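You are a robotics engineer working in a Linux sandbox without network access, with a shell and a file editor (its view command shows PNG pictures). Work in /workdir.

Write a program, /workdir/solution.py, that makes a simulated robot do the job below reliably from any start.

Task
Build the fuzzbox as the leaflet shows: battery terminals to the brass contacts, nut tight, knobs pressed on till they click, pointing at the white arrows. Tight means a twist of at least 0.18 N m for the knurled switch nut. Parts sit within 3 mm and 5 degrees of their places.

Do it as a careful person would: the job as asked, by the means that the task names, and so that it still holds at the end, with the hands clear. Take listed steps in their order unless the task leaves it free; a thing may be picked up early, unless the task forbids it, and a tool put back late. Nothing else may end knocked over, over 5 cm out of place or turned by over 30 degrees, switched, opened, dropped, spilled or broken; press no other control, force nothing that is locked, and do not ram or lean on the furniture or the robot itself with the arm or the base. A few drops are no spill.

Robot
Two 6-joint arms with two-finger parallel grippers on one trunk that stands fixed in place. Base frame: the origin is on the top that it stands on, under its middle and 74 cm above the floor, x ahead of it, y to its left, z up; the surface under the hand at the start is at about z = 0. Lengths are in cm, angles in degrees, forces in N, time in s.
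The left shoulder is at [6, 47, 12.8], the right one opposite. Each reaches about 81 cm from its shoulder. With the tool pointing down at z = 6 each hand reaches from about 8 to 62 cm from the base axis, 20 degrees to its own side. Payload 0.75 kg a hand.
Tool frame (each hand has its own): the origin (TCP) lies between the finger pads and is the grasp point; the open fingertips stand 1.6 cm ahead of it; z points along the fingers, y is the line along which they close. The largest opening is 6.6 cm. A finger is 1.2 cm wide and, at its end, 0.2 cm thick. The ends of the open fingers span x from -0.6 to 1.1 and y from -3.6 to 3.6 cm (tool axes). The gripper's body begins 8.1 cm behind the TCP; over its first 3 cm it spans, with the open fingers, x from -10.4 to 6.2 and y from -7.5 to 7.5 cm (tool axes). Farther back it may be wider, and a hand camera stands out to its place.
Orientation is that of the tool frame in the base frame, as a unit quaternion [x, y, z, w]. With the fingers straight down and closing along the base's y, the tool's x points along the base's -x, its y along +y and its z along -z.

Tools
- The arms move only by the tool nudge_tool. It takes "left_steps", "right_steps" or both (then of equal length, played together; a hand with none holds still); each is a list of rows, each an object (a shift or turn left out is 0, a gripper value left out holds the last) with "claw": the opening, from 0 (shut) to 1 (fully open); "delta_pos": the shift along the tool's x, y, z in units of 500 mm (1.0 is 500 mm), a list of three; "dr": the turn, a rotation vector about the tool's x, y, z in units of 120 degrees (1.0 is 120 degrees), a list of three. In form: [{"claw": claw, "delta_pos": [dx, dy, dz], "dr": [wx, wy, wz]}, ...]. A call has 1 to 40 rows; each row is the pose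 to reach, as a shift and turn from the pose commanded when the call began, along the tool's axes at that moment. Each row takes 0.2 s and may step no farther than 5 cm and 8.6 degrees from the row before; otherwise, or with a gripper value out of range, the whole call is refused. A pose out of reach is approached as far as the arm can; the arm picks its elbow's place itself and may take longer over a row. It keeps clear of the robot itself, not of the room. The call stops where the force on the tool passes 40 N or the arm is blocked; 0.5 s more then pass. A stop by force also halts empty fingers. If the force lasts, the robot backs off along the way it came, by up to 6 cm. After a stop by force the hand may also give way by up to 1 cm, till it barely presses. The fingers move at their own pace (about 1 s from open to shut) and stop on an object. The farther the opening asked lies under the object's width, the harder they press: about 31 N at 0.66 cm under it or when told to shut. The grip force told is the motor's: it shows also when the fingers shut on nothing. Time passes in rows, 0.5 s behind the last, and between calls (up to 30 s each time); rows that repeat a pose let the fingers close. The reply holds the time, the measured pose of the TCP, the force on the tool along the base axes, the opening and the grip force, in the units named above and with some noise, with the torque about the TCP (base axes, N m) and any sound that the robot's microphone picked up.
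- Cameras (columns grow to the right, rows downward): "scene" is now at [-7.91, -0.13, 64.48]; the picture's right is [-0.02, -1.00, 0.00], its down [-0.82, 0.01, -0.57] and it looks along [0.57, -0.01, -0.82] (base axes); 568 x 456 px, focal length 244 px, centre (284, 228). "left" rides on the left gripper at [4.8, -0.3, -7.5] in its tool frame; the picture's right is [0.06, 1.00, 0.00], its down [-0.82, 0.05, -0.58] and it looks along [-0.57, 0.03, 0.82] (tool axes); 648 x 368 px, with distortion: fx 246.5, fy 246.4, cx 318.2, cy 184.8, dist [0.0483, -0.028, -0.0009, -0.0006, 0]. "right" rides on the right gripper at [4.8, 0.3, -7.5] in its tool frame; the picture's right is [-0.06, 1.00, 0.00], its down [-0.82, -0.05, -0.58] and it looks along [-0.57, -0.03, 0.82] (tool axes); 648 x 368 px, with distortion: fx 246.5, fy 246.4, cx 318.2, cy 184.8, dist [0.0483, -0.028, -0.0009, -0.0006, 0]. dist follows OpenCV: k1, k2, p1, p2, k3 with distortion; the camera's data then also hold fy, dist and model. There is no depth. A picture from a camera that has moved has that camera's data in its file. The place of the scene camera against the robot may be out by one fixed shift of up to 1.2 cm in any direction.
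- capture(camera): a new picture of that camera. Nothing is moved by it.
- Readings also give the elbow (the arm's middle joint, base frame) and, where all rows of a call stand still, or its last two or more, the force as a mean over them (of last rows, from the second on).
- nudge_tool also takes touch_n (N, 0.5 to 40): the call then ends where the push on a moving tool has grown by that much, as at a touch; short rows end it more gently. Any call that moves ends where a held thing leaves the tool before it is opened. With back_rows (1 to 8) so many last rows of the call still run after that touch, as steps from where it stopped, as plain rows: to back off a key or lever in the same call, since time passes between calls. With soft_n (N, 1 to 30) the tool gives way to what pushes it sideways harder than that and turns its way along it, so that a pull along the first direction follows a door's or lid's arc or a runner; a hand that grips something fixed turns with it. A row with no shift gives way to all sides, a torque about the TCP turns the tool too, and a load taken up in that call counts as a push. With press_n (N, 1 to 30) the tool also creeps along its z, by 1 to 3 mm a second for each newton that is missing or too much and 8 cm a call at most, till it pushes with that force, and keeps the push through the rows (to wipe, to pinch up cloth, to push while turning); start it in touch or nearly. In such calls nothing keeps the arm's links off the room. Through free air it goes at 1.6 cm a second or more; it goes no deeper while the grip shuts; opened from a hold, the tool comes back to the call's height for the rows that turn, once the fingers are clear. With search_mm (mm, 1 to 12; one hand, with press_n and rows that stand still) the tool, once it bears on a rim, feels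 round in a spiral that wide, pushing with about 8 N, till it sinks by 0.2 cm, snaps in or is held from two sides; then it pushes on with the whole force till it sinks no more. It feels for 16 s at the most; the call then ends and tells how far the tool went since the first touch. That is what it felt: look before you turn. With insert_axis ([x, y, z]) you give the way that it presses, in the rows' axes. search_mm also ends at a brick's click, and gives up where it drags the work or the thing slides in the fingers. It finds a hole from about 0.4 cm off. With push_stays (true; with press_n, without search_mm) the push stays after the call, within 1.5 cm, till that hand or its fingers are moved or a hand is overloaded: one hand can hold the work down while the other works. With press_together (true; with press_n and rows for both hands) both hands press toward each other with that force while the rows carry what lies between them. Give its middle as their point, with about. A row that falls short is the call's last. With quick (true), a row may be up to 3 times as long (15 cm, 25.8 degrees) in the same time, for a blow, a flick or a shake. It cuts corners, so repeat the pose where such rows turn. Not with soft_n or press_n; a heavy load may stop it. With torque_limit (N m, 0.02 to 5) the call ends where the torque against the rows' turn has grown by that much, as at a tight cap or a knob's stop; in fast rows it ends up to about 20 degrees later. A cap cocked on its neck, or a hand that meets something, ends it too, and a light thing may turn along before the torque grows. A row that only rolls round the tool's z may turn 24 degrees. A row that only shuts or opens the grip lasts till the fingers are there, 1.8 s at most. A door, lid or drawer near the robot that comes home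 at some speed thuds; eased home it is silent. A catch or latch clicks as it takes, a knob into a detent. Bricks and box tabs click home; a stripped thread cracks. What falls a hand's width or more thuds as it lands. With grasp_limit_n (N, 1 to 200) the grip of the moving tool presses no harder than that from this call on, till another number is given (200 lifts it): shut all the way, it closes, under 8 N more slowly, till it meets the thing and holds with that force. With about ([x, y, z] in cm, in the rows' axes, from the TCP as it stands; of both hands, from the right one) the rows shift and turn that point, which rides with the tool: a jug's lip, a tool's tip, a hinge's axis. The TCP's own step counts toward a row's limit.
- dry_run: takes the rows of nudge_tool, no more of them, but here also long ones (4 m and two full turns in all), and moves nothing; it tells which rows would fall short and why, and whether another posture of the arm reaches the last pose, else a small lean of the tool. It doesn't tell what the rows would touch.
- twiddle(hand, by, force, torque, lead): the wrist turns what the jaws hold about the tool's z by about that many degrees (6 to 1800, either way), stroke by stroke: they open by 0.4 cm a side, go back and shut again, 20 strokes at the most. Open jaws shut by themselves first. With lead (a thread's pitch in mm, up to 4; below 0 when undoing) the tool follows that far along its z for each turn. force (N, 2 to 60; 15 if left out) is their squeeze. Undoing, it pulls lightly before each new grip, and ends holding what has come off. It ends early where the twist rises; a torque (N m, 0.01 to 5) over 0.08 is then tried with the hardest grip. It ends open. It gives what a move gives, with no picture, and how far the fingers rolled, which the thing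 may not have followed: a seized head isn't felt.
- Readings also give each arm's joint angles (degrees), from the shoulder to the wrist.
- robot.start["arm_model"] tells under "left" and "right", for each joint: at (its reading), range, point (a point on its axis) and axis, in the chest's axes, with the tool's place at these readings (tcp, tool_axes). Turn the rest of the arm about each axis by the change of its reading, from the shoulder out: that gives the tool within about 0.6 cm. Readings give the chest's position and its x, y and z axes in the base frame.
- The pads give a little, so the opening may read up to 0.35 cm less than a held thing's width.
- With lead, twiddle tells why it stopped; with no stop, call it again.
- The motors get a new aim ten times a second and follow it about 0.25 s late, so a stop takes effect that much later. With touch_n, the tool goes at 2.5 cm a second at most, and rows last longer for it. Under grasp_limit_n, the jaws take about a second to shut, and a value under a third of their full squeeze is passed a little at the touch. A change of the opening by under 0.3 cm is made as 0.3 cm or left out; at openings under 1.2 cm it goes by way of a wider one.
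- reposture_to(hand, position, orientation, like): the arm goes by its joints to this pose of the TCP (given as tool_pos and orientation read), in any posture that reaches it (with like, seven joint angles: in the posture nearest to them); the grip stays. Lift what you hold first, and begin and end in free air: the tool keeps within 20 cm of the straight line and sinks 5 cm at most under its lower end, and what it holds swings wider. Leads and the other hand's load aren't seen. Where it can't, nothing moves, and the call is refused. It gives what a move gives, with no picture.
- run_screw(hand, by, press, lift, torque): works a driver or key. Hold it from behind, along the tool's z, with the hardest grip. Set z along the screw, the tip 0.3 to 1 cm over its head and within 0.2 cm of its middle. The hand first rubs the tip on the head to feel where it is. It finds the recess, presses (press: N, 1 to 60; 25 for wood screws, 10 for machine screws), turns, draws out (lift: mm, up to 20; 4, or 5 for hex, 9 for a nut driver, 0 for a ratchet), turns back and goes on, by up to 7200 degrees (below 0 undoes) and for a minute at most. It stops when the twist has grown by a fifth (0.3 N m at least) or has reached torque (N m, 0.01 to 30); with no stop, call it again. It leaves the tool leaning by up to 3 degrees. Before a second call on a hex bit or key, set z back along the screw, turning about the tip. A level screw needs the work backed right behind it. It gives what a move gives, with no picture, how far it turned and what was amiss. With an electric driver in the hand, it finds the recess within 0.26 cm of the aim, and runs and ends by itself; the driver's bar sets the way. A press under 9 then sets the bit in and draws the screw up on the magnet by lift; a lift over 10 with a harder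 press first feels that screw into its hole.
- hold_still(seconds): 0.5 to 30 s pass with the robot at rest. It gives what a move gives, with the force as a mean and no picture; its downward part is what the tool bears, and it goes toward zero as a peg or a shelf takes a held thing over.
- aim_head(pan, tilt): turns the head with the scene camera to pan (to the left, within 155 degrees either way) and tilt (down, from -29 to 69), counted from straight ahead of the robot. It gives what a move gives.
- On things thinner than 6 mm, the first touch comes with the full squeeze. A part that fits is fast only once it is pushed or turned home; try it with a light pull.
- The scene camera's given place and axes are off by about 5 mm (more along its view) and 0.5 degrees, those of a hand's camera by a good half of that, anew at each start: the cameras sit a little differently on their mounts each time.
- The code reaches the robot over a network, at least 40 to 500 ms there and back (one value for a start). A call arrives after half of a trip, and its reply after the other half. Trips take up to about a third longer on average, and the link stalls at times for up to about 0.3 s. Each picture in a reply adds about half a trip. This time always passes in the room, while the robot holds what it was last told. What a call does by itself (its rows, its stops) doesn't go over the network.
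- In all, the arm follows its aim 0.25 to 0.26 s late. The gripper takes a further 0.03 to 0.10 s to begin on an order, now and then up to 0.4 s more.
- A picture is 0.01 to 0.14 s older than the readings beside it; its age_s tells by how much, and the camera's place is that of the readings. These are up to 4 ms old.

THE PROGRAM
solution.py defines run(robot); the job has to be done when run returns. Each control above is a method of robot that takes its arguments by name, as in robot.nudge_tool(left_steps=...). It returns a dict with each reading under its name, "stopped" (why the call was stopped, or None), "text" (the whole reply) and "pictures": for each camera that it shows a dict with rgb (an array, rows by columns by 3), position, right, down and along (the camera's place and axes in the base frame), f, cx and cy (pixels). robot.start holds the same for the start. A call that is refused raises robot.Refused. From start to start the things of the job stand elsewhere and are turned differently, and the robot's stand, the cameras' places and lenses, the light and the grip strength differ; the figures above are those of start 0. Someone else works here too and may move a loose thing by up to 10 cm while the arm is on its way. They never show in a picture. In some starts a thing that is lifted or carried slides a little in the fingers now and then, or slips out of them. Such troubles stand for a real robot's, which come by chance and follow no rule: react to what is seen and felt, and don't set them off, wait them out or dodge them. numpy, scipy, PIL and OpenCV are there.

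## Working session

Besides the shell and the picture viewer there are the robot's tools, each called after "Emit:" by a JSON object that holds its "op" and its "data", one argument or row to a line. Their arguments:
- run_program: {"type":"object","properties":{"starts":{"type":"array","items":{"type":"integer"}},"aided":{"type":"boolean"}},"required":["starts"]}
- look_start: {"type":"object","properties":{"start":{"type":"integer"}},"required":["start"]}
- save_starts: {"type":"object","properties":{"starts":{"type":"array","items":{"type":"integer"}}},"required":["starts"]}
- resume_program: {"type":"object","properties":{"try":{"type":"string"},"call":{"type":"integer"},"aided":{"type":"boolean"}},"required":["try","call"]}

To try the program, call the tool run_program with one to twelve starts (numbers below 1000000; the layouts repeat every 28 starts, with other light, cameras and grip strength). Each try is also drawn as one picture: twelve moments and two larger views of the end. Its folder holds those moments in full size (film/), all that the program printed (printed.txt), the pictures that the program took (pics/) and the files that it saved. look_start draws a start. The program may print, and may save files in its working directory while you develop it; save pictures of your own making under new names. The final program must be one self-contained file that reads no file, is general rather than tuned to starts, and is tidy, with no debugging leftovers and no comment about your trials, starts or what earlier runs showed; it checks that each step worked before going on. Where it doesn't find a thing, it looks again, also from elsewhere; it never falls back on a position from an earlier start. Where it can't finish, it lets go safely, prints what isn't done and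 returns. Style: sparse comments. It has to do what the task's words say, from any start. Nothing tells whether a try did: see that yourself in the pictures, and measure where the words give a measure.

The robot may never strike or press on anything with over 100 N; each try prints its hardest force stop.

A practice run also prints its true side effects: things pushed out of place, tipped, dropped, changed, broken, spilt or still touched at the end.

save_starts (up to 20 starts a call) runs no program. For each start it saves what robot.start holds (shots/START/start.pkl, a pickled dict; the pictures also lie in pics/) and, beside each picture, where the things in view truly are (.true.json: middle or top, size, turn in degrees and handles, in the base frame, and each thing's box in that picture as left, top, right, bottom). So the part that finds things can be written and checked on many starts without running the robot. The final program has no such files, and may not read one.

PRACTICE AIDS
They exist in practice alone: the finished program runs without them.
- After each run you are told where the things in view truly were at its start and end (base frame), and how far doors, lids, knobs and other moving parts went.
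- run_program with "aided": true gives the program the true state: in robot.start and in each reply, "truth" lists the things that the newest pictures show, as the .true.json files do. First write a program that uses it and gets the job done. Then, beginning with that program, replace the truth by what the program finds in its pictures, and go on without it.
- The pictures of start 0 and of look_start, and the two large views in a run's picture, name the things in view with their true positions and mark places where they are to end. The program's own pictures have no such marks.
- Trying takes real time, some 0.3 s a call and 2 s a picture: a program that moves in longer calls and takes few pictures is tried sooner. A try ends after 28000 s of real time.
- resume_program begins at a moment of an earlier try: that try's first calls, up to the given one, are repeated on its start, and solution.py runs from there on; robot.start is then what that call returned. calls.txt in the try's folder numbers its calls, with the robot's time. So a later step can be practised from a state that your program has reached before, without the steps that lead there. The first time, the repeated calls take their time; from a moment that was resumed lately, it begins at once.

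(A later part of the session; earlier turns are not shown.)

```bash
cd /workdir && cat src/6_job.py
```

```text
# ---------------------------------------------------------------- the workplace

MAT_Z = 1.1
DECK = PLATE_TOP + COVER_HEIGHT
PAD = np.array([.33, 0, 1.2])


def gripper_points(opening):
    points = [corner for side in (1, -1) for z in (1.7, 1, .2, -.6, -1.5, -2.5)
              for corner in finger_section(side, opening, z)]
    points += [(x, side * (opening / 2 + y), z) for side in (1, -1) for x in (-2.5, 2) for y, z in ((3, -3), (5, -5))]
    return np.array(points + [(x, y, -8.1) for x in (-10.4, -2, 6.2) for y in (-7.5, 0, 7.5)] + [(6.5, 0, -6)])


def pointer_turn(view, T):
    """How far a knob's white line is turned from where the pose T has it."""
    turns = np.arange(-180, 180, 3)
    line = np.c_[np.zeros(8), np.linspace(.3, .75, 8), np.full(8, 1.7)]
    uv = np.array([view.project(apply(T @ flat(yaw=turn), line)) for turn in turns])
    return turns[(sample(view.image, uv).min(2) * view.shows(uv)).mean(1).argmax()]


def pointer_slant(view, T):
    """The same, finely, for a pose that is nearly right; 0 if the line isn't plainly seen."""
    along, across, turn = np.linspace(.15, .8, 14), np.linspace(-.34, .34, 35), 0
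    for _ in range(3):
        uv = view.project(apply(T, np.stack(np.broadcast_arrays(across, along[:, None], 1.72), -1)))
        grey = sample(view.image, uv).min(2)
        white = np.maximum(grey - .35 * grey.max(1, keepdims=True) - .65 * np.percentile(grey, 20), 0)
        middles = white @ across / np.maximum(white.sum(1), 1e-6)
        slope, aside = np.polyfit(along, middles, 1)
        T, turn = T @ flat(aside, yaw=-np.arctan(slope) / RAD), turn - np.arctan(slope) / RAD
    plain = np.std(middles - slope * along) < .015 and white.max(1).min() > 30 and abs(turn) < 15
    return turn if plain else 0


class Bench:
    """The arms and the parts: where they are, and how the hands get about among them."""

    def __init__(self, robot):
        self.robot, self.belief = robot, Belief()
        self.arms = self.left, self.right = Arm(robot, "left", self.belief), Arm(robot, "right", self.belief)
        self.left.twin, self.right.twin = self.right, self.left
        new = partial(Part, self.belief)
        self.base = new("base", base_model(), (16, 5.8, PIN_TOP), seat=flat())
        self.battery = new("battery", battery_model(), (4.8, 2.6, 1.75), (.15, 0, .85), flat(BATTERY_X, 0, TRAY), 1.4, .28)
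        self.board = new("circuit board", board_model(), (11, 4.4, 2.9), (0, 0, -.25), flat(BOARD_X, 0, POST_TOP), 1, .3)
        self.cover = new("cover", cover_model(), (16, 5.8, COVER_HEIGHT), (0, 0, 2.1), flat(0, 0, PLATE_TOP), 2.1, .25)
        self.nut = new("nut", nut_model(), (2.8, 2.8, 1.2), (0, 0, .7), flat(SWITCH, 0, DECK + THREAD), 1.35, .5)
        self.knobs = [new("knob", knob_model(), (2, 2, 1.7), (0, 0, 1), flat(x, 0, DECK + .1), 1.22, .7) for x in SHAFTS]
        self.parts = [self.base, self.battery, self.board, self.cover, self.nut, *self.knobs]
        self.far_edge, self.scene_shift, self.busy, self.turned = np.inf, np.zeros(2), None, 0.

    # ---- seeing

    def known(self, but=None):
        return [part for part in self.parts if part.local is not None and part is not but]

    def held_by(self, arm):
        return next((part for part in self.parts if part.parent is arm), None)

    def fit(self, view, part, turns=None):
        camera = view.arm.camera()
        view.T = camera.T
        others = [(other.model, other.T) for other in self.known(but=part)]
        return Fit(view, part.model, part.T, self.belief.covariance(camera.inverse() @ part.frame()), others, turns)

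    def track(self, view, part, least=20, share=.55):
        """Measures a part about where it is thought to be; tells whether it was there."""
        fit = self.fit(view, part, [0] if part.round else None)
        there = fit.count >= least and fit.share >= share and fit.surprise < 7
        self.debug(view, part, fit, there)
        if there:
            seen = inv(view.T) @ fit.T @ flat(yaw=pointer_slant(view, fit.T) if part in self.knobs else 0)
            self.belief.update(view.arm.camera().inverse() @ part.frame(), gap(part.T, fit.T), fit.info)
            view.T = view.arm.camera().T
            if part in self.knobs:
                part.turn(gap(part.T, view.T @ seen)[5])
        return there

    def debug(self, view, part, fit, good):
        pass

    def outermost(self):
        return next((part for part in (self.cover, self.board) if part.mounted), self.base)

    def track_pedal(self, view):
        parts = [self.base, self.board] if self.outermost() is self.board else [self.outermost()]
        return any([self.track(view, part, 30, .65) for part in parts])

    def locate_pedal(self, view):
        """Like track_pedal, allowing for it having been pushed."""
        for doubt in (.03, .3, 1):
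            self.may_have_shifted(doubt)
            if self.track_pedal(view):
                return True
        return False

    def may_have_shifted(self, doubt=.12):
        self.base.loosen(spread(doubt, doubt, 0, 0, 0, 7 * doubt))

    def see_fingers(self, view):
        arm = view.arm
        hand = self.belief.frame(arm.mount, arm.mount_error).inverse()
        view.T, view.free[:] = arm.camera().T, True
        fit = Fit(view, fingers_model(arm.opening), arm.T, self.belief.covariance(hand), turns=[0])
        if fit.count > 20 and fit.share > .7:
            self.belief.update(hand, gap(arm.T, fit.T), fit.info)
        view.T = arm.camera().T
        view.hide_fingers(arm.T, arm.opening)

    def rest_height(self, part):
        return MAT_Z + (1 if part is self.board else 0)

    def lay(self, part, xy, yaw, doubt=1., turn=5.):
        """Takes a part to be lying loose at about this place."""
        slant = 6 if part is self.cover else .4
        part.put(flat(*xy, self.rest_height(part), yaw), spread(doubt, doubt, .05 * slant + .04, slant, slant, turn))

    def unclaimed(self, part, spots):
        def claimed(xy):
            return any(other.distance([(*xy, other.T[2, 3] + .5)])[0] < .3 for other in self.known(but=part)
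                       if other.size[0] >= part.size[0] and not isinstance(other.parent, Arm))
        return [(xy, yaw) for xy, yaw in spots if not claimed(xy)]

    def overview(self, level=1.1):
        for arm in self.arms:
            self.park(arm)
        view = View(self.robot.capture(camera="scene")["pictures"]["scene"])
        view.T[:2, 3] += self.scene_shift
        return Plan(view, MAT_Z + level)

    def spot_pedal(self):
        """Finds the pedal roughly, from above."""
        top = self.outermost()
        plan = self.overview(top.seat[2, 3] + (2.6 if top is self.cover else 1.1))
        spots = plan.spots(top.name, plan.far_edge())
        if not spots:
            raise Trouble("the pedal's base is not in sight")
        (xy, yaw), was = spots[0], -90 if self.base.local is None else heading(self.base.T)
        there = flat(*xy, MAT_Z + .32, was + wrap(2 * (yaw - was)) / 2) @ flat(-top.seat[0, 3])
        self.base.put(there, spread(1, 1, .12, .1, .1, 3))

    def survey(self):
        """Finds the loose parts roughly, from above."""
        plan = self.overview()
        self.far_edge = plan.far_edge()
        loose = [part for part in self.parts[1:] if part.parent is None]
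        for part in loose:
            part.local = None
        for part in sorted(loose, key=lambda part: -part.size[0]):
            spots = self.unclaimed(part, plan.spots(part.name, self.far_edge))
            if part in self.knobs:
                spots = sorted(spots[:sum(knob.local is None for knob in self.knobs)], key=lambda spot: -spot[0][1])
            for xy, yaw in spots[:1]:
                self.lay(part, xy, yaw)

    def guesses(self, part, xy, yaw):
        """The places, headings and turns about them to try for a part that shows as a patch."""
        if part.long:
            return [(apply(flat(*xy, yaw=yaw), (x, 0, 0))[:2], yaw + turn, None) for x in (0, -3, 3) for turn in (0, 180)]
        if part.round:
            return [(xy, yaw, [0])]
        return [(xy, yaw + turn, range(-40, 50, 10)) for turn in (0, 90, 180, 270)]

    def recognise(self, view, part):
        """Finds a loose part anywhere near where it was, whichever way it is turned."""
        was, fits = (part.T[:2, 3], heading(part.T)), []
        spots = self.unclaimed(part, Plan(view, self.rest_height(part) + part.size[2] * .6).spots(part.name))
        for spot in sorted(spots, key=lambda spot: norm(spot[0] - was[0]))[:2] + [was]:
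            for xy, yaw, turns in self.guesses(part, *spot):
                self.lay(part, xy, yaw, 1 if part.long else .6, 8 if part.long else 90)
                fits.append(self.fit(view, part, turns))
            best = max(fits, key=lambda fit: fit.merit)
            if best.share > .75 and best.count > 25:
                break
        self.lay(part, best.T[:2, 3], heading(best.T), .5, 4)
        if part in self.knobs:
            self.lay(part, best.T[:2, 3], heading(best.T) + pointer_turn(view, best.T), .5, 6)
        return self.track(view, part, 25)

    # ---- moving

    def clearance(self, hand, opening, but=None, loose_only=False):
        points = apply(hand, gripper_points(opening))
        others = [other for other in self.known(but) if not isinstance(other.parent, Arm)]
        room = [other.distance(points).min() for other in others
                if not (loose_only and self.base in (other, other.parent) and other not in self.knobs)]
        return min(room + [(self.far_edge + .5 * points[:, 2] - points[:, 0]).min()])

    def ceiling(self, start, end, radius, but=None):
        """The top of the tallest thing within radius of a level line."""
        line = np.linspace(start[:3, 3], end[:3, 3], 30)
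        tops = [MAT_Z]
        for other in self.known(but):
            line[:, 2] = other.T[2, 3] + .5
            if not isinstance(other.parent, Arm) and other.distance(line).min() < radius:
                tops.append(other.corners()[:, 2].max())
            if other is self.base and norm(line - apply(other.T, (SWITCH, 0, .5))).min() < radius + 1.5:
                tops.append(other.T[2, 3] + BUTTON_TOP)
        return max(tops)

    def within_reach(self, arm, hand, margin=20):
        q = arm.posture(hand)
        return q is not None and (q + arm.error(q))[2] > margin

    def safe_levels(self, arm, start, goal):
        """The two poses, each raised till the hand and its load clear the things between them."""
        held = self.held_by(arm)
        points = gripper_points(arm.opening)[:8]
        if held:
            points = np.vstack([points, apply(inv(arm.T), held.corners())])
        level = self.ceiling(start, goal, max(5., norm(points[:, :2]).max() + 1.5)) + 1.2
        for T in (start, goal):
            lift = max(0, level - apply(T, points)[:, 2].min())
            while lift > .3 and not self.within_reach(arm, raised(T, lift), 12):
                lift -= .3
            yield raised(T, lift)

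    def travel(self, arm, goal, **options):
        """Up as far as the things on the way call for, across, and down to the goal."""
        self.take_turn(arm)
        ends = arm.T, goal
        arm.move(*[T for T, end in zip(self.safe_levels(arm, *ends), ends) if T[2, 3] > end[2, 3] + .3], goal, **options)

    def park(self, arm):
        side, empty = 1 if arm is self.left else -1, self.held_by(arm) is None
        home = hand_down((27, 35 * side, 20 if empty else 12), -30 * side)
        if norm(arm.T[:3, 3] - home[:3, 3]) > 4:
            self.busy = arm
            self.travel(arm, home, pace=1.3 if empty else 1)
        if self.busy is arm:
            self.busy = None

    def take_turn(self, arm):
        if self.busy not in (None, arm):
            self.park(self.busy)
        self.busy = arm

    def nearer_arm(self, point):
        return min(self.arms, key=lambda arm: norm(point[:2] - arm.pivots[0, :2]))

    def look_at(self, arm, point, distance, yaw, back=-1.):
        out = arm.outward(point)
        for turn, pitch in [(yaw, 0), (yaw, 12), (yaw, -12), (out, 0), (out, 15), (out, 30), (out + 180, -15)]:
            hand = hand_down(point, turn, pitch) @ pose((back, 0, -distance))
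            if self.within_reach(arm, hand) and self.clearance(hand, FULLY_OPEN) > 1:
                self.take_turn(arm)
                self.travel(arm, hand)
                if arm.opening < FULLY_OPEN - .3:
                    arm.grip(FULLY_OPEN)
                return arm.look()
        raise Trouble(f"the {arm.side} hand can't get to look at {np.round(point)}")

    def calibrate(self):
        """Lets each hand see the base from several sides."""
        self.robot.aim_head(pan=3, tilt=57)
        self.spot_pedal()
        rough = self.base.T[:2, 3]
        for arm, side in ((self.right, 1), (self.left, -1)):
            seen = 0
            for yaw, pitch, distance in ((30, 20, 14), (-50, -15, 9), (0, 5, 9), (85, 20, 9)):
                hand = hand_down(self.base.T[:3, 3] + (0, -side, 1), side * yaw, pitch) @ pose((-1, 0, -distance))
                if self.within_reach(arm, hand):
                    self.take_turn(arm)
                    arm.move(hand)
                    view = arm.look()
                    self.see_fingers(view)
                    seen += self.track(view, self.base, 60)
            if seen < 2:
                raise Trouble(f"the {arm.side} hand doesn't see the base")
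        self.scene_shift = self.base.T[:2, 3] - rough

    def find_pedal(self, arm):
        """Finds the pedal anew, with the help of an empty hand."""
        self.spot_pedal()
        middle = apply(self.base.T, (0, 0, DECK))
        if not any(self.locate_pedal(self.look_at(arm, middle, 11, yaw)) for yaw in (0, arm.outward(middle))):
            raise Trouble("the pedal is not in sight")
```

```bash
cd /workdir && cat src/5_arm.py && cat dev/build.py && cat dev/sum.sh
```

```text
# ---------------------------------------------------------------- arms

class Arm:
    """One arm: its kinematics, the errors of its readings, and moves that allow for its friction."""

    JOINTS = [0, 1, 3, 4, 5, 6]
    PLAY = np.array([.07, .1, .1, .15, .15, .15])
    # How far a joint stays behind its aim: by sag and by friction, each plus a part per cm of gravity's lever
    SAG, SAG_RATE = np.array([0, .1, -1.1, 0, .07, 0]), np.array([0, .027, -.024, .04, .02, 0])
    RUB, RUB_RATE = np.array([.2, .15, .4, .25, .32, .32]), np.array([0, -.018, -.005, 0, 0, 0])
    LEAST_REVERSAL = np.array([.04, .2, .1, .1, .1, .15])

    def __init__(self, robot, side, belief):
        self.robot, self.side, self.belief = robot, side, belief
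        start = robot.start
        spec, chest = start["arm_model"][side], np.array(start["chest position"])
        self.q0, self.limits = (np.array(spec[key])[self.JOINTS] for key in ("at", "range"))
        self.pivots, self.axes = np.array(spec["point"])[self.JOINTS] + chest, unit(np.array(spec["axis"])[self.JOINTS])
        self.tool0 = pose(spec["tcp"] + chest, Rotation.from_matrix(np.transpose(spec["tool_axes"])).as_matrix())
        self.sense = -np.sign(self.axes[0, 2])
        self.mount = inv(self.read_pose(start)) @ camera_pose(start["pictures"][side])
        self.offsets = belief.add(spread(1.5, 2, 2, 2, 2, 2))
        self.flex = belief.add(spread(0, .015, .015, .02, .02, 0))
        self.play = belief.add(spread(*self.PLAY))
        into_camera = adjoint(self.mount)
        self.mount_error = belief.add(into_camera @ spread(.22, .22, .27, .3, .3, .3) @ into_camera.T)
        self.q, self.way, self.trim = self.q0, np.ones(6), np.zeros((2, 6))
        self.sent, self.adrift, self.clicked, self.twin = self.read_pose(start), True, False, None
        self.read(start)

    def read_pose(self, reply):
        return pose(reply[self.side + "_tool_pos"], Rotation.from_quat(reply[self.side + "_orientation"]).as_matrix())

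    def read(self, reply):
        self.opening, self.force = reply[self.side + "_gripper_width"], np.array(reply[self.side + "_ft_force"])
        self.twist = reply[self.side + "_wrist_torque"][2]
        self.listen(reply)
        self.stands_at(self.solve(self.read_pose(reply), np.array(reply[self.side + "_joint angles"])[self.JOINTS]))

    def listen(self, reply):
        self.clicked |= any(sound in str(reply.get("heard")) for sound in ("snap", "click"))

    def stands_at(self, q):
        travel = abs(q - self.q)
        self.belief.fade(self.play, np.exp(-travel / 25 - travel.max() / 100 - .3 * np.tanh(travel)), self.PLAY)
        self.q = q

    def forward(self, q):
        """The tool's pose, and its shift and turn per degree of each joint."""
        T, axes, pivots = np.eye(4), [], []
        for axis, pivot, R in zip(self.axes, self.pivots, rot(self.axes * (q - self.q0)[:, None])):
            axes.append(T[:3, :3] @ axis)
            pivots.append(apply(T, pivot))
            T = T @ pose(pivot - R @ pivot, R)
        T = T @ self.tool0
        return T, np.vstack([np.cross(axes, T[:3, 3] - pivots).T * RAD, np.transpose(axes)])

    def solve(self, T, q):
        for _ in range(25):
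            now, J = self.forward(q)
            miss = np.r_[T[:3, 3] - now[:3, 3], rotvec(T[:3, :3] @ now[:3, :3].T)]
            step = np.linalg.solve(J.T @ J + 1e-5 * np.eye(6), J.T @ miss)
            q = q + step / max(1, abs(step).max() / 20)
            if abs(step).max() < 1e-3:
                break
        return q

    def levers(self, q):
        return self.forward(q)[1][2] / RAD

    def error(self, q):
        """True minus read joint angles."""
        x = self.belief.x
        return x[self.offsets] + x[self.play] + x[self.flex] * (self.levers(q) + [0, 45, 30, 0, 0, 0])

    def frame(self):
        T, J = self.forward(self.q + self.error(self.q))
        J = np.vstack([T[:3, :3].T @ J[:3], T[:3, :3].T @ J[3:]])
        slope = np.zeros((6, Belief.SIZE))
        slope[:, self.offsets] = slope[:, self.play] = J
        slope[:, self.flex] = J * (self.levers(self.q) + [0, 45, 30, 0, 0, 0])
        return Frame(T, slope)

    @property
    def T(self):
        return self.frame().T

    def camera(self):
        return self.frame() @ self.belief.frame(self.mount, self.mount_error)

    def look(self):
        reply = self.robot.capture(camera=self.side)
        self.listen(reply)
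        view = View(reply["pictures"][self.side])
        self.stands_at(self.solve(view.T @ inv(self.mount), self.q))
        view.T, view.arm = self.camera().T, self
        view.hide_fingers(self.T, self.opening)
        return view

    def joints_for(self, T, q):
        """The reading at which the tool truly stands at T, or None if that is out of easy reach."""
        true = self.solve(T, q + self.error(q))
        q = true - self.error(true - self.error(q))
        easy = (q > self.limits[:, 0] + 4).all() and (q < self.limits[:, 1] - 4).all() and q[2] > 8 and q[4] > 8
        return q if easy and norm(self.forward(true)[0][:3, 3] - T[:3, 3]) < .01 else None

    def outward(self, point):
        away = point[:2] - self.pivots[0, :2]
        return np.arctan2(away[1], away[0]) / RAD

    def wrist_roll(self, T):
        return wrap(heading(T) - 180 - self.outward(T[:3, 3]))

    def posture(self, T):
        """Like joints_for, from scratch: elbow up and the wrist not wound."""
        guess = [-self.sense * self.outward(T[:3, 3]), 10, 90, 0, 80, self.sense * self.wrist_roll(T)]
        return self.joints_for(T, np.array(guess))

    def lag(self, q, way):
        levers = self.levers(q)
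        return (self.SAG + self.SAG_RATE * levers + way * (self.RUB + self.RUB_RATE * levers)
                + np.where(way > 0, *self.trim))

    def path(self, stops, pace):
        """Joint readings along straight lines through the stops; the wrist rolls the way that is open."""
        T, q, path = self.T, self.q, []
        for stop in stops:
            end = self.posture(stop)
            if end is None:
                raise Trouble(f"the {self.side} arm can't reach {np.round(stop[:3, 3])}")
            roll = self.wrist_roll(stop) + self.outward(stop[:3, 3]) - self.wrist_roll(T) - self.outward(T[:3, 3])
            rest = rotvec(stop[:3, :3] @ (rot([0, 0, roll]) @ T[:3, :3]).T)
            shift, first = stop[:3, 3] - T[:3, 3], q
            count = int(max(norm(shift) / 2.5, (abs(roll) + norm(rest)) / 6.5) / pace) + 1
            for s in np.arange(1, count + 1) / count:
                q = self.joints_for(pose(T[:3, 3] + s * shift, rot(s * rest) @ rot([0, 0, s * roll]) @ T[:3, :3]), q)
                if q is None:
                    q = first + s * (end - first)
                path.append(q)
            T = stop
        return path

    def spare_shoulder(self, q, least):
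        """Keeps the shoulder from rising, as its friction is the worst; a slight lean of the hand makes up for it."""
        J, others = self.forward(q)[1] * np.array([30, 30, 30, 1, 1, 1])[:, None], [0, 2, 3, 4, 5]
        more = np.clip(least - q[1], 0, 1.2)
        return q + more * np.insert(np.linalg.lstsq(J[:, others], -J[:, 1], rcond=None)[0], 1, 1)

    def move(self, *stops, pace=1., opening=None, sinking=False, touching=False, rest=1):
        """Goes through the stops, aiming each joint ahead by its friction and learning from what is left over."""
        at, way, aims, before = self.q, self.way.copy(), [], self.q
        for q in self.path(stops, pace):
            if sinking or touching:
                q = self.spare_shoulder(q, self.q[1] + .01)
            turns_back = (q - at) * way < -self.LEAST_REVERSAL
            moves = turns_back | ((q - at) * way > 0)
            way = np.where(turns_back, -way, way)
            if touching or sinking and q[1] >= self.q[1]:
                way[1], moves[1] = 1, True
            at = np.where(moves, q, at)
            aims.append(at + self.lag(at, way) - way * self.LEAST_REVERSAL * ~moves)
        stopped = self.send([self.forward(aim)[0] for aim in aims + aims[-1:] * rest], opening)
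        self.way = way
        if stopped:
            raise Trouble(stopped)
        if touching:
            return
        miss = aims[-1] - self.q - self.lag(self.q, way)
        if self.adrift or abs(miss).max() > 4:
            return self.resync()
        telling = ((self.q - before) * way > .08) | (miss * way > 0)
        self.trim += telling * np.clip(miss, -.6, .6) * np.where([way > 0, way < 0], .35, .2)

    def reach(self, T, across=.15, along=.2, tries=3):
        """Comes down to T and mends what is left over."""
        for _ in range(tries):
            miss = T[:3, 3] - self.T[:3, 3]
            if norm(miss[:2]) < across and abs(miss[2]) < along and norm(gap(T, self.T)[3:]) < 1.5:
                break
            if miss[2] > along or norm(gap(T, self.T)[3:5]) > 1.2:
                self.move(raised(T, .6))
            self.move(T, sinking=True)

    def press(self, T, force, give=.5):
        """Aims ever deeper below T, till the push reaches force, something clicks or the hand sinks too far."""
        self.clicked = False
        for depth in np.arange(.3, 4.6, .35):
            self.move(raised(T, -depth), touching=True, rest=2)
            if self.clicked or self.force[2] > force or self.T[2, 3] < T[2, 3] - give:
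                break

    def settled(self):
        """The aim that puts every joint in the middle of its friction, where it stays put best."""
        return self.forward(self.q + (self.lag(self.q, 1) + self.lag(self.q, -1)) / 2)[0]

    def resync(self):
        """Gives the arm, which must be free to move, a known aim again."""
        self.sent, self.adrift = self.settled(), False
        self.read(self.robot.reposture_to(hand=self.side, position=list(self.sent[:3, 3]),
                                          orientation=list(Rotation.from_matrix(self.sent[:3, :3]).as_quat()),
                                          like=list(np.insert(self.q, 2, 0))))

    def grip(self, opening):
        self.send([self.settled()] * (3 if opening else 6), opening)

    def roll(self, angle, step=20, **options):
        """Turns the wrist alone, clockwise from above; tells whether it was stopped."""
        turns = np.linspace(0, angle, int(np.ceil(abs(angle) / step)) + 1)[1:]
        self.way[5] = -self.sense * np.sign(angle)
        return self.command([np.r_[np.zeros(5), turn] for turn in turns], **options)

    def send(self, poses, opening=None):
        """Commands the poses in turn, in rows short enough for the robot; tells why it stopped, if it did."""
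        rows, last = [], self.sent
        for T in poses:
            step = gap(last, T)
            count = int(max(norm(step[:3]) / 4.8, norm(step[3:]) / 8.3)) + 1
            rows += [bump(last, step * (i + 1) / count) for i in range(count)]
            last = T
        for batch in np.array_split(rows, (len(rows) + 19) // 20):
            stopped = self.command([gap(self.sent, T) for T in batch], opening)
            if stopped:
                return stopped

    def command(self, steps, opening=None, **options):
        rows = [{"delta_pos": list(step[:3] / 50), "dr": list(step[3:] / 120)} for step in steps]
        if opening is not None:
            rows[0]["claw"] = float(np.clip(opening / FULLY_OPEN, 0, 1))
        reply = self.robot.nudge_tool(**{self.side + "_steps": rows}, **options)
        self.read(reply)
        self.sent = bump(self.sent, steps[-1])
        if reply["stopped"]:
            self.twin.read(reply)
            for arm in (self, self.twin):
                arm.sent, arm.adrift = arm.read_pose(reply), True
        return reply["stopped"]
import glob,sys
src=''.join(open(f).read() for f in sorted(glob.glob('/workdir/src/[0-9]*.py')))
open('/workdir/dev/sol.py','w').write(src)
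tail=sys.argv[1:]; extra=''
if tail:
    resume=None
    if ':' in tail[-1]:
        n,name=tail.pop().split(':'); resume=glob.glob(f'/workdir/runs/{int(n):03d}_*/cp_{name}.pkl')[0]
    extra=f'\nRESUME={resume!r}\n'+''.join('\n\n'+open(f'/workdir/dev/{t}.py').read() for t in ['rec','hooks','cp']+tail)
open('/workdir/solution.py','w').write(src.rstrip()+'\n'+extra)
compile(src+extra,'solution.py','exec')
#!/bin/bash
# sum.sh RUN [start]
for d in $(ls -d /workdir/runs/$(printf %03d $1)_start${2:-*} | sort -V); do f=$d/dev.txt; [ -f $f ] || f=$d/printed.txt; echo "== $(basename $d)"; 
awk '/^\[[0-9]+\]/{n=$1} /^trouble/{printf "%s %s; ",n,substr($0,10,45)} /^LOWER/{if($0~/False/){i=index($0,"off ["); split(substr($0,i+5),a," "); printf "%s %s-miss@%s; ",n,$2,a[3]}} /^CHECKPOINT/{printf "%s:%s ",$2,$4} /^turned|^nut height|^MISS knob/{printf "%s; ",$0} END{print ""}' $f; done
```

```bash
cd /workdir && cat dev/rec.py dev/hooks.py dev/cp.py dev/full.py
```

```text
import pickle as _pk, time as _tm
class Rec:
    """dev only: records every call"""
    def __init__(s, robot):
        s._r=robot; s.start=robot.start; s.Refused=robot.Refused; s.log=[dict(name='start',args={},reply=s._pack(robot.start))]; s.n=0
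    def _pack(s,r):
        r=dict(r); r['pictures']={k:{**p,'rgb':cv2.imencode('.png',p['rgb'])[1]} for k,p in r.get('pictures',{}).items()}
        return r
    def __getattr__(s,name):
        if name.startswith('_'): raise AttributeError(name)
        def call(**k):
            s.n+=1
            r=getattr(s._r,name)(**k); s.log.append(dict(name=name,args=k,reply=s._pack(r),n=s.n)); s.last=r; return r
        return call
    def note(s,**k): s.log.append(dict(name='note',n=s.n,**k))
    def save(s): _pk.dump(s.log,open('log.pkl','wb'))
np.set_printoptions(precision=2,suppress=True,linewidth=200)
def _debug(self, view, part, fit, good):
    rb=self.robot
    print(f"  [{rb.n}] {view.arm.side} {part.name} {'ok ' if good else 'BAD'} n={fit.count} sh={fit.share:.2f} su={fit.surprise:.1f} {gap(part.T,fit.T)}")
    uv=view.project(apply(fit.T,fit.edges.points)) if hasattr(fit,'edges') else np.zeros((0,2))
    rb.note(kind='fit',part=part.name,idx=self.parts.index(part),side=view.arm.side,good=good,uv=uv.astype(np.float32),found=getattr(fit,'found',[]),rel=inv(view.T)@fit.T,prior=inv(view.T)@part.T,info=fit.info,q=view.arm.q,way=view.arm.way,cam=view.T,hand=view.arm.T,opening=view.arm.opening,parent=getattr(part.parent,'side',getattr(part.parent,'name',None)),base=self.base.T,count=fit.count,share=fit.share,surprise=fit.surprise,all=[None if p.local is None else p.T for p in self.parts])
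Bench.debug=_debug
Job.debug_miss=lambda self,part,miss: print('MISS',part.name,miss)
Job.stage=lambda self,name: checkpoint(self,name)
_J=[]
_move=Arm.move
def _mv(self,*stops,**k):
    q0,way0=self.q,self.way
    try: return _move(self,*stops,**k)
    finally:
        r=self.robot.last
        e=self.T[:3,3]-stops[-1][:3,3]; a=rotvec(self.T[:3,:3]@stops[-1][:3,:3].T); h=_J[-1].held_by(self) if _J else None
        off=_J[-1].offset(h) if h else None
        print(f"[{self.robot.n}] t={r.get('clock',0):.1f} {self.side[0].upper()}{'t' if k.get('touching') else 's' if k.get('sinking') else ' '} {stops[-1][:3,3]} y{wrap(heading(stops[-1])-180):.0f} err {e} {a.round(1)} f {self.force} w {self.opening}",f"off {off}" if h and norm(off[:3])<4 else '',r.get('stopped') or '',r.get('heard') or '')
        self.robot.note(kind='move',side=self.side,q0=q0,q=self.q,way0=way0,way=self.way,aim=self.solve(self.sent,self.q),err=np.r_[e,a],clock=r.get('clock'),force=self.force,trim=self.trim.copy(),opts=k)
Arm.move=_mv
def _wrapm(cls,name,fmt):
    f=getattr(cls,name)
    def g(self,*a,**k):
        r=f(self,*a,**k); print(fmt(self,a,k,r)); return r
    setattr(cls,name,g)
_wrapm(Arm,'grip',lambda s,a,k,r:f"[{s.robot.n}] {s.side[0].upper()} grip {a[0]:.1f} -> {s.opening} f {s.force} {s.robot.last.get('stopped') or ''} {s.robot.last.get('heard') or ''}")
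_wrapm(Arm,'roll',lambda s,a,k,r:f"[{s.robot.n}] {s.side[0].upper()} roll {a[0]:.0f} -> {s.wrist_roll(s.T):.0f} tw {s.twist} w {s.opening} z {s.T[2,3]:.2f} f {s.force} {r or ''} {s.robot.last.get('heard') or ''}")
_wrapm(Arm,'resync',lambda s,a,k,r:f"[{s.robot.n}] {s.side[0].upper()} RESYNC {s.T[:3,3]}")
_wrapm(Job,'lower',lambda s,a,k,r:f"LOWER {a[0].name} {r} off {s.offset(a[0])}")
_wrapm(Job,'check_hold',lambda s,a,k,r:f"  hold {a[0].name} pad at {apply(inv(a[0].relative),PAD)-a[0].grip} up {a[0].relative[:3,2]}")
def checkpoint(j,name):
    rb=j.robot; j.robot=None
    for a in j.arms: a.robot=None
    d=dict(belief=j.belief.__dict__,job={k:v for k,v in j.__dict__.items() if isinstance(v,(np.ndarray,float,int,bool))},busy=getattr(j.busy,'side',None),
      arms=[{k:v for k,v in a.__dict__.items() if k not in('belief','robot','twin')} for a in j.arms],
      parts=[({k:v for k,v in p.__dict__.items() if k not in('belief','parent','model')},getattr(p.parent,'side',None if p.parent is None else 'base')) for p in j.parts],start=j._start,n=rb.n)
    _pk.dump(d,open(f'cp_{name}.pkl','wb')); j.robot=rb
    for a in j.arms: a.robot=rb
    print('CHECKPOINT',name,'call',rb.n,'base',j.base.T[:3,3],'%.1f'%heading(j.base.T))
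def restore(robot,path):
    d=_pk.load(open(path,'rb')); now=robot.start; robot.start=d['start']; j=Job(robot); j._start=d['start']; robot.start=now
    j.belief.__dict__.update(d['belief']); j.__dict__.update(d['job']); w={'left':j.left,'right':j.right,'base':j.base,None:None}
    for a,s in zip(j.arms,d['arms']): a.__dict__.update(s)
    for p,(l,pa) in zip(j.parts,d['parts']): p.__dict__.update(l); p.parent=w[pa]
    j.busy=w[d['busy']]; robot.n=d.get('n',28); _J.append(j); return j
def fresh(robot):
    j=Job(robot); j._start={**robot.start,'pictures':{k:{**p,'rgb':None} for k,p in robot.start['pictures'].items()}}; _J.append(j); return j
def short(r): return ' | '.join(l for l in r['text'].split('\n') if not l.startswith(('chest','head','left_elbow','right_elbow')))
import builtins as _bi
_lines=[]
def print(*a): _lines.append(' '.join(map(str,a)))
def run(robot):
    robot=Rec(robot); t0=_tm.process_time()
    try:
        j=restore(robot,RESUME) if RESUME else fresh(robot)
        j.build()
    except Exception:
        import traceback; print(traceback.format_exc()); _bi.print('EXC',traceback.format_exc().strip().split('\n')[-1][:100])
    finally:
        robot.save(); print('cpu',_tm.process_time()-t0); open('dev.txt','w').write('\n'.join(_lines)+'\n')
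        _bi.print('; '.join(l[9:45] for l in _lines if l.startswith('trouble'))[:300])
```

```bash
cd /workdir && cat src/1_geom.py src/2_models.py
```

```text
"""Builds the fuzzbox: battery, circuit board, cover, switch nut and three knobs.

Lengths are in cm and angles in degrees. Parts are found by colour, then measured by fitting the
edges of small solid models to the hand cameras' pictures. One Kalman filter holds the parts' poses
and the errors of the arms and cameras, so that every picture also calibrates the robot.
"""
from functools import partial

import cv2
import numpy as np
from scipy.spatial.transform import Rotation

RAD = np.pi / 180


class Trouble(Exception):
    pass


# ---------------------------------------------------------------- poses

def rot(v):
    return Rotation.from_rotvec(v, degrees=True).as_matrix()


def rotvec(R):
    return Rotation.from_matrix(R).as_rotvec(degrees=True)


def pose(p=(0, 0, 0), R=np.eye(3)):
    T = np.eye(4)
    T[:3, 3], T[:3, :3] = p, R
    return T


def flat(x=0, y=0, z=0, yaw=0):
    return pose((x, y, z), rot([0, 0, yaw]))


def hand_down(p, yaw, pitch=0):
    """Tool pose with the fingers down; at yaw 0 the camera is on the robot's side."""
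    return pose(p, rot([0, 0, yaw]) @ rot([0, 180 - pitch, 0]))


def raised(T, height):
    return pose((0, 0, height)) @ T


def inv(T):
    return pose(-T[:3, :3].T @ T[:3, 3], T[:3, :3].T)


def apply(T, points):
    return np.asarray(points, float) @ T[:3, :3].T + T[:3, 3]


def bump(T, step):
    return T @ pose(step[:3], rot(step[3:]))


def gap(A, B):
    """The step, in the axes of A, that bumps A to B."""
    D = inv(A) @ B
    return np.r_[D[:3, 3], rotvec(D[:3, :3])]


def adjoint(T):
    """Turns a small step of T's parent frame into the step that T makes in its own axes."""
    R, p = T[:3, :3], T[:3, 3]
    A = np.zeros((6, 6))
    A[:3, :3] = A[3:, 3:] = R.T
    A[:3, 3:] = R.T @ np.cross(p, np.eye(3)) * RAD
    return A


def heading(T):
    return np.arctan2(T[1, 0], T[0, 0]) / RAD


def tilt(T):
    return np.arccos(np.clip(T[2, 2], -1, 1)) / RAD


def wrap(angle):
    return (angle + 180) % 360 - 180


def norm(v):
    return np.linalg.norm(v, axis=-1)


def unit(v):
    return v / np.maximum(norm(v), 1e-9)[..., None]


def spread(*sigmas):
    return np.diag(np.square(sigmas, dtype=float))


# ---------------------------------------------------------------- solid models

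def tone(rgb):
    """Log brightness and two log colour ratios: a colour cast only shifts them."""
    r, g, b = np.moveaxis(np.log(np.asarray(rgb, np.float32) + 12), -1, 0)
    return np.stack([(r + g + b) / 3, r - b, g - (r + b) / 2], -1)


# typical colour, spread of brightness, spread of hue
PAINTS = {
    "any": ((128, 128, 128), 9, 9),
    "mat": ((72, 105, 138), .3, .08),
    "wood": ((190, 160, 120), .35, .1),
    "plate": ((150, 138, 132), .6, .08),
    "black": ((33, 31, 32), .35, .2),
    "blue": ((30, 42, 110), .4, .15),
    "brass": ((160, 115, 40), .6, .15),
    "steel": ((130, 125, 122), 1.2, .2),
    "tin": ((140, 125, 112), .5, .1),
    "mirror": ((128, 128, 128), 9, 9),
    "green": ((25, 78, 35), .35, .15),
    "orange": ((235, 115, 40), .3, .15),
    "yellow": ((225, 200, 55), .35, .15),
    "white": ((235, 230, 225), .2, .08),
    "finger": ((40, 36, 35), .35, 2),
    "light": ((140, 140, 140), .4, 2),
}
PAINT = {name: i for i, name in enumerate(PAINTS)}
TONE = tone([colour for colour, _, _ in PAINTS.values()])
TONE_VAR = np.square([(light, hue, .7 * hue) for _, light, hue in PAINTS.values()])


def line_points(ends):
    points, tangents = [], []
    for a, b in ends:
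        n = int(norm(b - a) / .16 + .513) + 1
        points.append(a + (b - a) * ((np.arange(n) + .5) / n)[:, None])
        tangents.append(np.tile(unit(b - a), (n, 1)))
    return np.vstack(points), np.vstack(tangents)


class Solid:
    """A convex body between two level polygons, both given anticlockwise."""

    def __init__(self, paint, low, high, edges=True):
        self.paint, self.edges = PAINT[paint], edges
        self.low, self.high = low, high = np.array(low, float), np.array(high, float)
        self.z = low[0, 2], high[0, 2]
        self.thin = self.z[1] - self.z[0] < .05
        sides = unit(np.cross(np.roll(low, -1, 0) - low, high - low))
        self.normals = np.vstack([sides, [0, 0, 1], [0, 0, -1]])
        self.offsets = np.r_[(sides * low).sum(1), self.z[1], -self.z[0]]
        self.points, self.tangents = self.rims()

    def rims(self):
        ends = list(zip(self.high, np.roll(self.high, -1, 0)))
        if not self.thin:
            ends += [*zip(self.low, np.roll(self.low, -1, 0)), *zip(self.low, self.high)]
        return line_points(ends)

    def outline(self, eye):
        return self.points, self.tangents


class Cone(Solid):
    def __init__(self, paint, x, y, r0, r1, z0, z1, edges=True):
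        self.axis, self.radii = np.array([x, y], float), (r0, r1)
        angles = np.linspace(0, 2 * np.pi, 24 if r0 > .6 else 14, endpoint=False)
        grow = 2 / (1 + np.cos(angles[1] / 2))
        super().__init__(paint, self.ring(grow * r0, z0, angles), self.ring(grow * r1, z1, angles), edges)

    def ring(self, r, z, angles):
        return np.c_[self.axis + r * np.c_[np.cos(angles), np.sin(angles)], np.full(len(angles), z)]

    def rims(self):
        points, tangents = [], []
        for r, z in list(zip(self.radii, self.z))[int(self.thin):]:
            angles = np.linspace(0, 2 * np.pi, int(r * 41.3) + 6, endpoint=False)
            points.append(self.ring(r, z, angles))
            tangents.append(np.c_[-np.sin(angles), np.cos(angles), 0 * angles])
        return np.vstack(points), np.vstack(tangents)

    def outline(self, eye):
        if self.thin:
            return self.points, self.tangents
        (r0, r1), (z0, z1), away = self.radii, self.z, eye[:2] - self.axis
        cosine = (r0 + (r1 - r0) * (eye[2] - z0) / (z1 - z0)) / max(norm(away), 1e-6)
        angles = np.arctan2(away[1], away[0]) + np.array([1, -1]) * np.arccos(np.clip(cosine, -1, 1))
        points, tangents = line_points(zip(self.ring(r0, z0, angles), self.ring(r1, z1, angles)))
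        return np.vstack([self.points, points]), np.vstack([self.tangents, tangents])


def oblong(x0, x1, y0, y1, z):
    (x0, x1), (y0, y1) = sorted((x0, x1)), sorted((y0, y1))
    return [(x0, y0, z), (x1, y0, z), (x1, y1, z), (x0, y1, z)]


def box(paint, x0, x1, y0, y1, z0, z1, edges=True):
    return Solid(paint, oblong(x0, x1, y0, y1, z0), oblong(x0, x1, y0, y1, z1), edges)


def decal(paint, corners, z):
    return Solid(paint, [(x, y, z) for x, y in corners], [(x, y, z + .005) for x, y in corners])


# Each part has its origin under its middle. On the base, +x is the switch's end and +y the arrows' side.
PLATE_TOP, POST_TOP, PIN_TOP, BUTTON_TOP, COVER_HEIGHT = .3, 2.12, 3.12, 5.63, 3.4
SHAFTS, SWITCH = (-5.6, -2.2, 1.2), 5.6
BOARD_X, BATTERY_X, TRAY = -1.9, -2.5, .62
THREAD, PITCH = .58, .1


def base_model():
    model = [box("mat", -8, 8, -2.9, 2.9, 0, PLATE_TOP - .02, edges=False),
             box("plate", -8, 8, -2.9, 2.9, PLATE_TOP - .02, PLATE_TOP),
             box("blue", SWITCH - .87, SWITCH + .87, -.87, .87, PLATE_TOP, 3.375),
             Cone("steel", SWITCH, 0, .6, .6, 3.375, 4.65),
             Cone("steel", SWITCH, 0, .4, .4, 4.65, 5.15),
             Cone("steel", SWITCH, 0, .5, .5, 5.15, BUTTON_TOP - .12),
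             Cone("steel", SWITCH, 0, .5, .35, BUTTON_TOP - .12, BUTTON_TOP),
             box("black", .03, .3, -1.67, 1.67, PLATE_TOP, 1.11),
             box("black", -5.28, -5, -1.41, 1.41, PLATE_TOP, 1.59)]
    for side in (1, -1):
        model += [box("black", -1.06, .3, side * 1.41, side * 1.67, PLATE_TOP, 1.11),
                  box("black", -5.28, -3.91, side * 1.41, side * 1.67, PLATE_TOP, 1.11),
                  box("brass", -5.45, -5.01, side * .17, side * 1.1, .69, 2)]
        for end in (1, -1):
            model += [Cone("any", BOARD_X + end * 4.9, side * 1.6, .42, .42, PLATE_TOP, POST_TOP, edges=False),
                      box("any", end * 7.1, end * 7.7, side * 2, side * 2.6, PLATE_TOP, .8, edges=False)]
        model.append(Cone("any", BOARD_X + side * 4.9, 1.6, .22, .15, POST_TOP, PIN_TOP, edges=False))
    return model


def battery_model():
    return [box("yellow", -2.05, 2.4, -1.3, 1.3, 0, 1.67),
            Solid("yellow", oblong(-2.05, 2.4, -1.3, 1.3, 1.67), oblong(-1.97, 2.32, -1.22, 1.22, 1.75)),
            box("black", -1.97, -.68, -1.24, 1.24, 1.75, 1.755),
            box("any", -2.4, -2.05, -1, 1, .45, 1.3, edges=False),
            box("any", -.5, 2.05, -1.05, 1.05, 1.75, 1.755, edges=False)]


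def board_model():
    model = [box("green", -5.5, 5.5, -2.2, 2.2, 0, .16)]
    for x in np.subtract(SHAFTS, BOARD_X):
        model += [Cone("any", x, 0, .8, .8, .16, 1.14, edges=False),
                  Cone("tin", x, 0, .8, .8, 1.14, 1.17),
                  Cone("brass", x, 0, .4, .4, 1.17, 1.67),
                  Cone("steel", x, 0, .29, .29, 1.67, 2.55),
                  Cone("steel", x, 0, .29, .15, 2.55, 2.9)]
    return model + [Cone("any", x, -.85, .3, .3, .16, 1, edges=False) for x in (-2, 1.45, 4.7)]


def cover_model():
    top, shoulder = COVER_HEIGHT, COVER_HEIGHT - .15
    model = [box("orange", -8, 8, -2.9, 2.9, 0, shoulder),
             Solid("orange", oblong(-8, 8, -2.9, 2.9, shoulder), oblong(-7.85, 7.85, -2.75, 2.75, top)),
             Cone("any", SWITCH, 0, .65, .65, top, top + .005, edges=False)]
    for x in SHAFTS:
        model += [Cone("any", x, 0, .48, .48, top, top + .005, edges=False),
                  decal("white", [(x, 1.2), (x + .48, 2.25), (x - .48, 2.25)], top)]
    return model


def nut_model():
    return [Cone("any", 0, 0, 1.32, 1.32, 0, 1.19, edges=False),
            Cone("mirror", 0, 0, 1.33, 1.33, 1.19, 1.2),
            Cone("any", 0, 0, .645, .645, 1.2, 1.205)]


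def knob_model():
    return [Cone("black", 0, 0, 1, .89, 0, 1.7), box("white", -.115, .115, 0, .92, 1.7, 1.71)]


def finger_section(side, opening, z):
    """Corners of a finger's cross section at height z of the tool frame."""
    x0, x1, y0, y1 = np.array([-.127, .866, -.025, .1]) + (1.7 - z) * np.array([-.362, .224, .102, .39])
    return oblong(x0, x1, side * (opening / 2 + y0), side * (opening / 2 + y1), z)


def fingers_model(opening):
    model = [box("light", -90, 90, -90, 90, 30, 31, edges=False)]
    for side in (1, -1):
        model += [Solid("finger", finger_section(side, opening, -1.4), finger_section(side, opening, 1.7)),
                  box("any", -3, 4, side * (opening / 2 - .2), side * (opening / 2 + 3), -5, -1.3, edges=False)]
    return model


def cast(scene, eye, rays):
    """Distance to, and paint of, the first solid along each ray."""
    nearest, paint = np.full(len(rays), np.inf), np.zeros(len(rays), int)
    for model, T in scene:
        origin, directions = apply(inv(T), eye), (rays @ T[:3, :3]).T
        for solid in model:
            slope = solid.normals @ directions
            t = (solid.offsets - solid.normals @ origin)[:, None] / np.where(abs(slope) < 1e-9, 1e-9, slope)
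            enter, leave = np.where(slope < 0, t, -np.inf).max(0), np.where(slope < 0, np.inf, t).min(0)
            hit = (enter < leave) & (enter > 0) & (enter < nearest)
            nearest[hit], paint[hit] = enter[hit], solid.paint
    return nearest, paint
```

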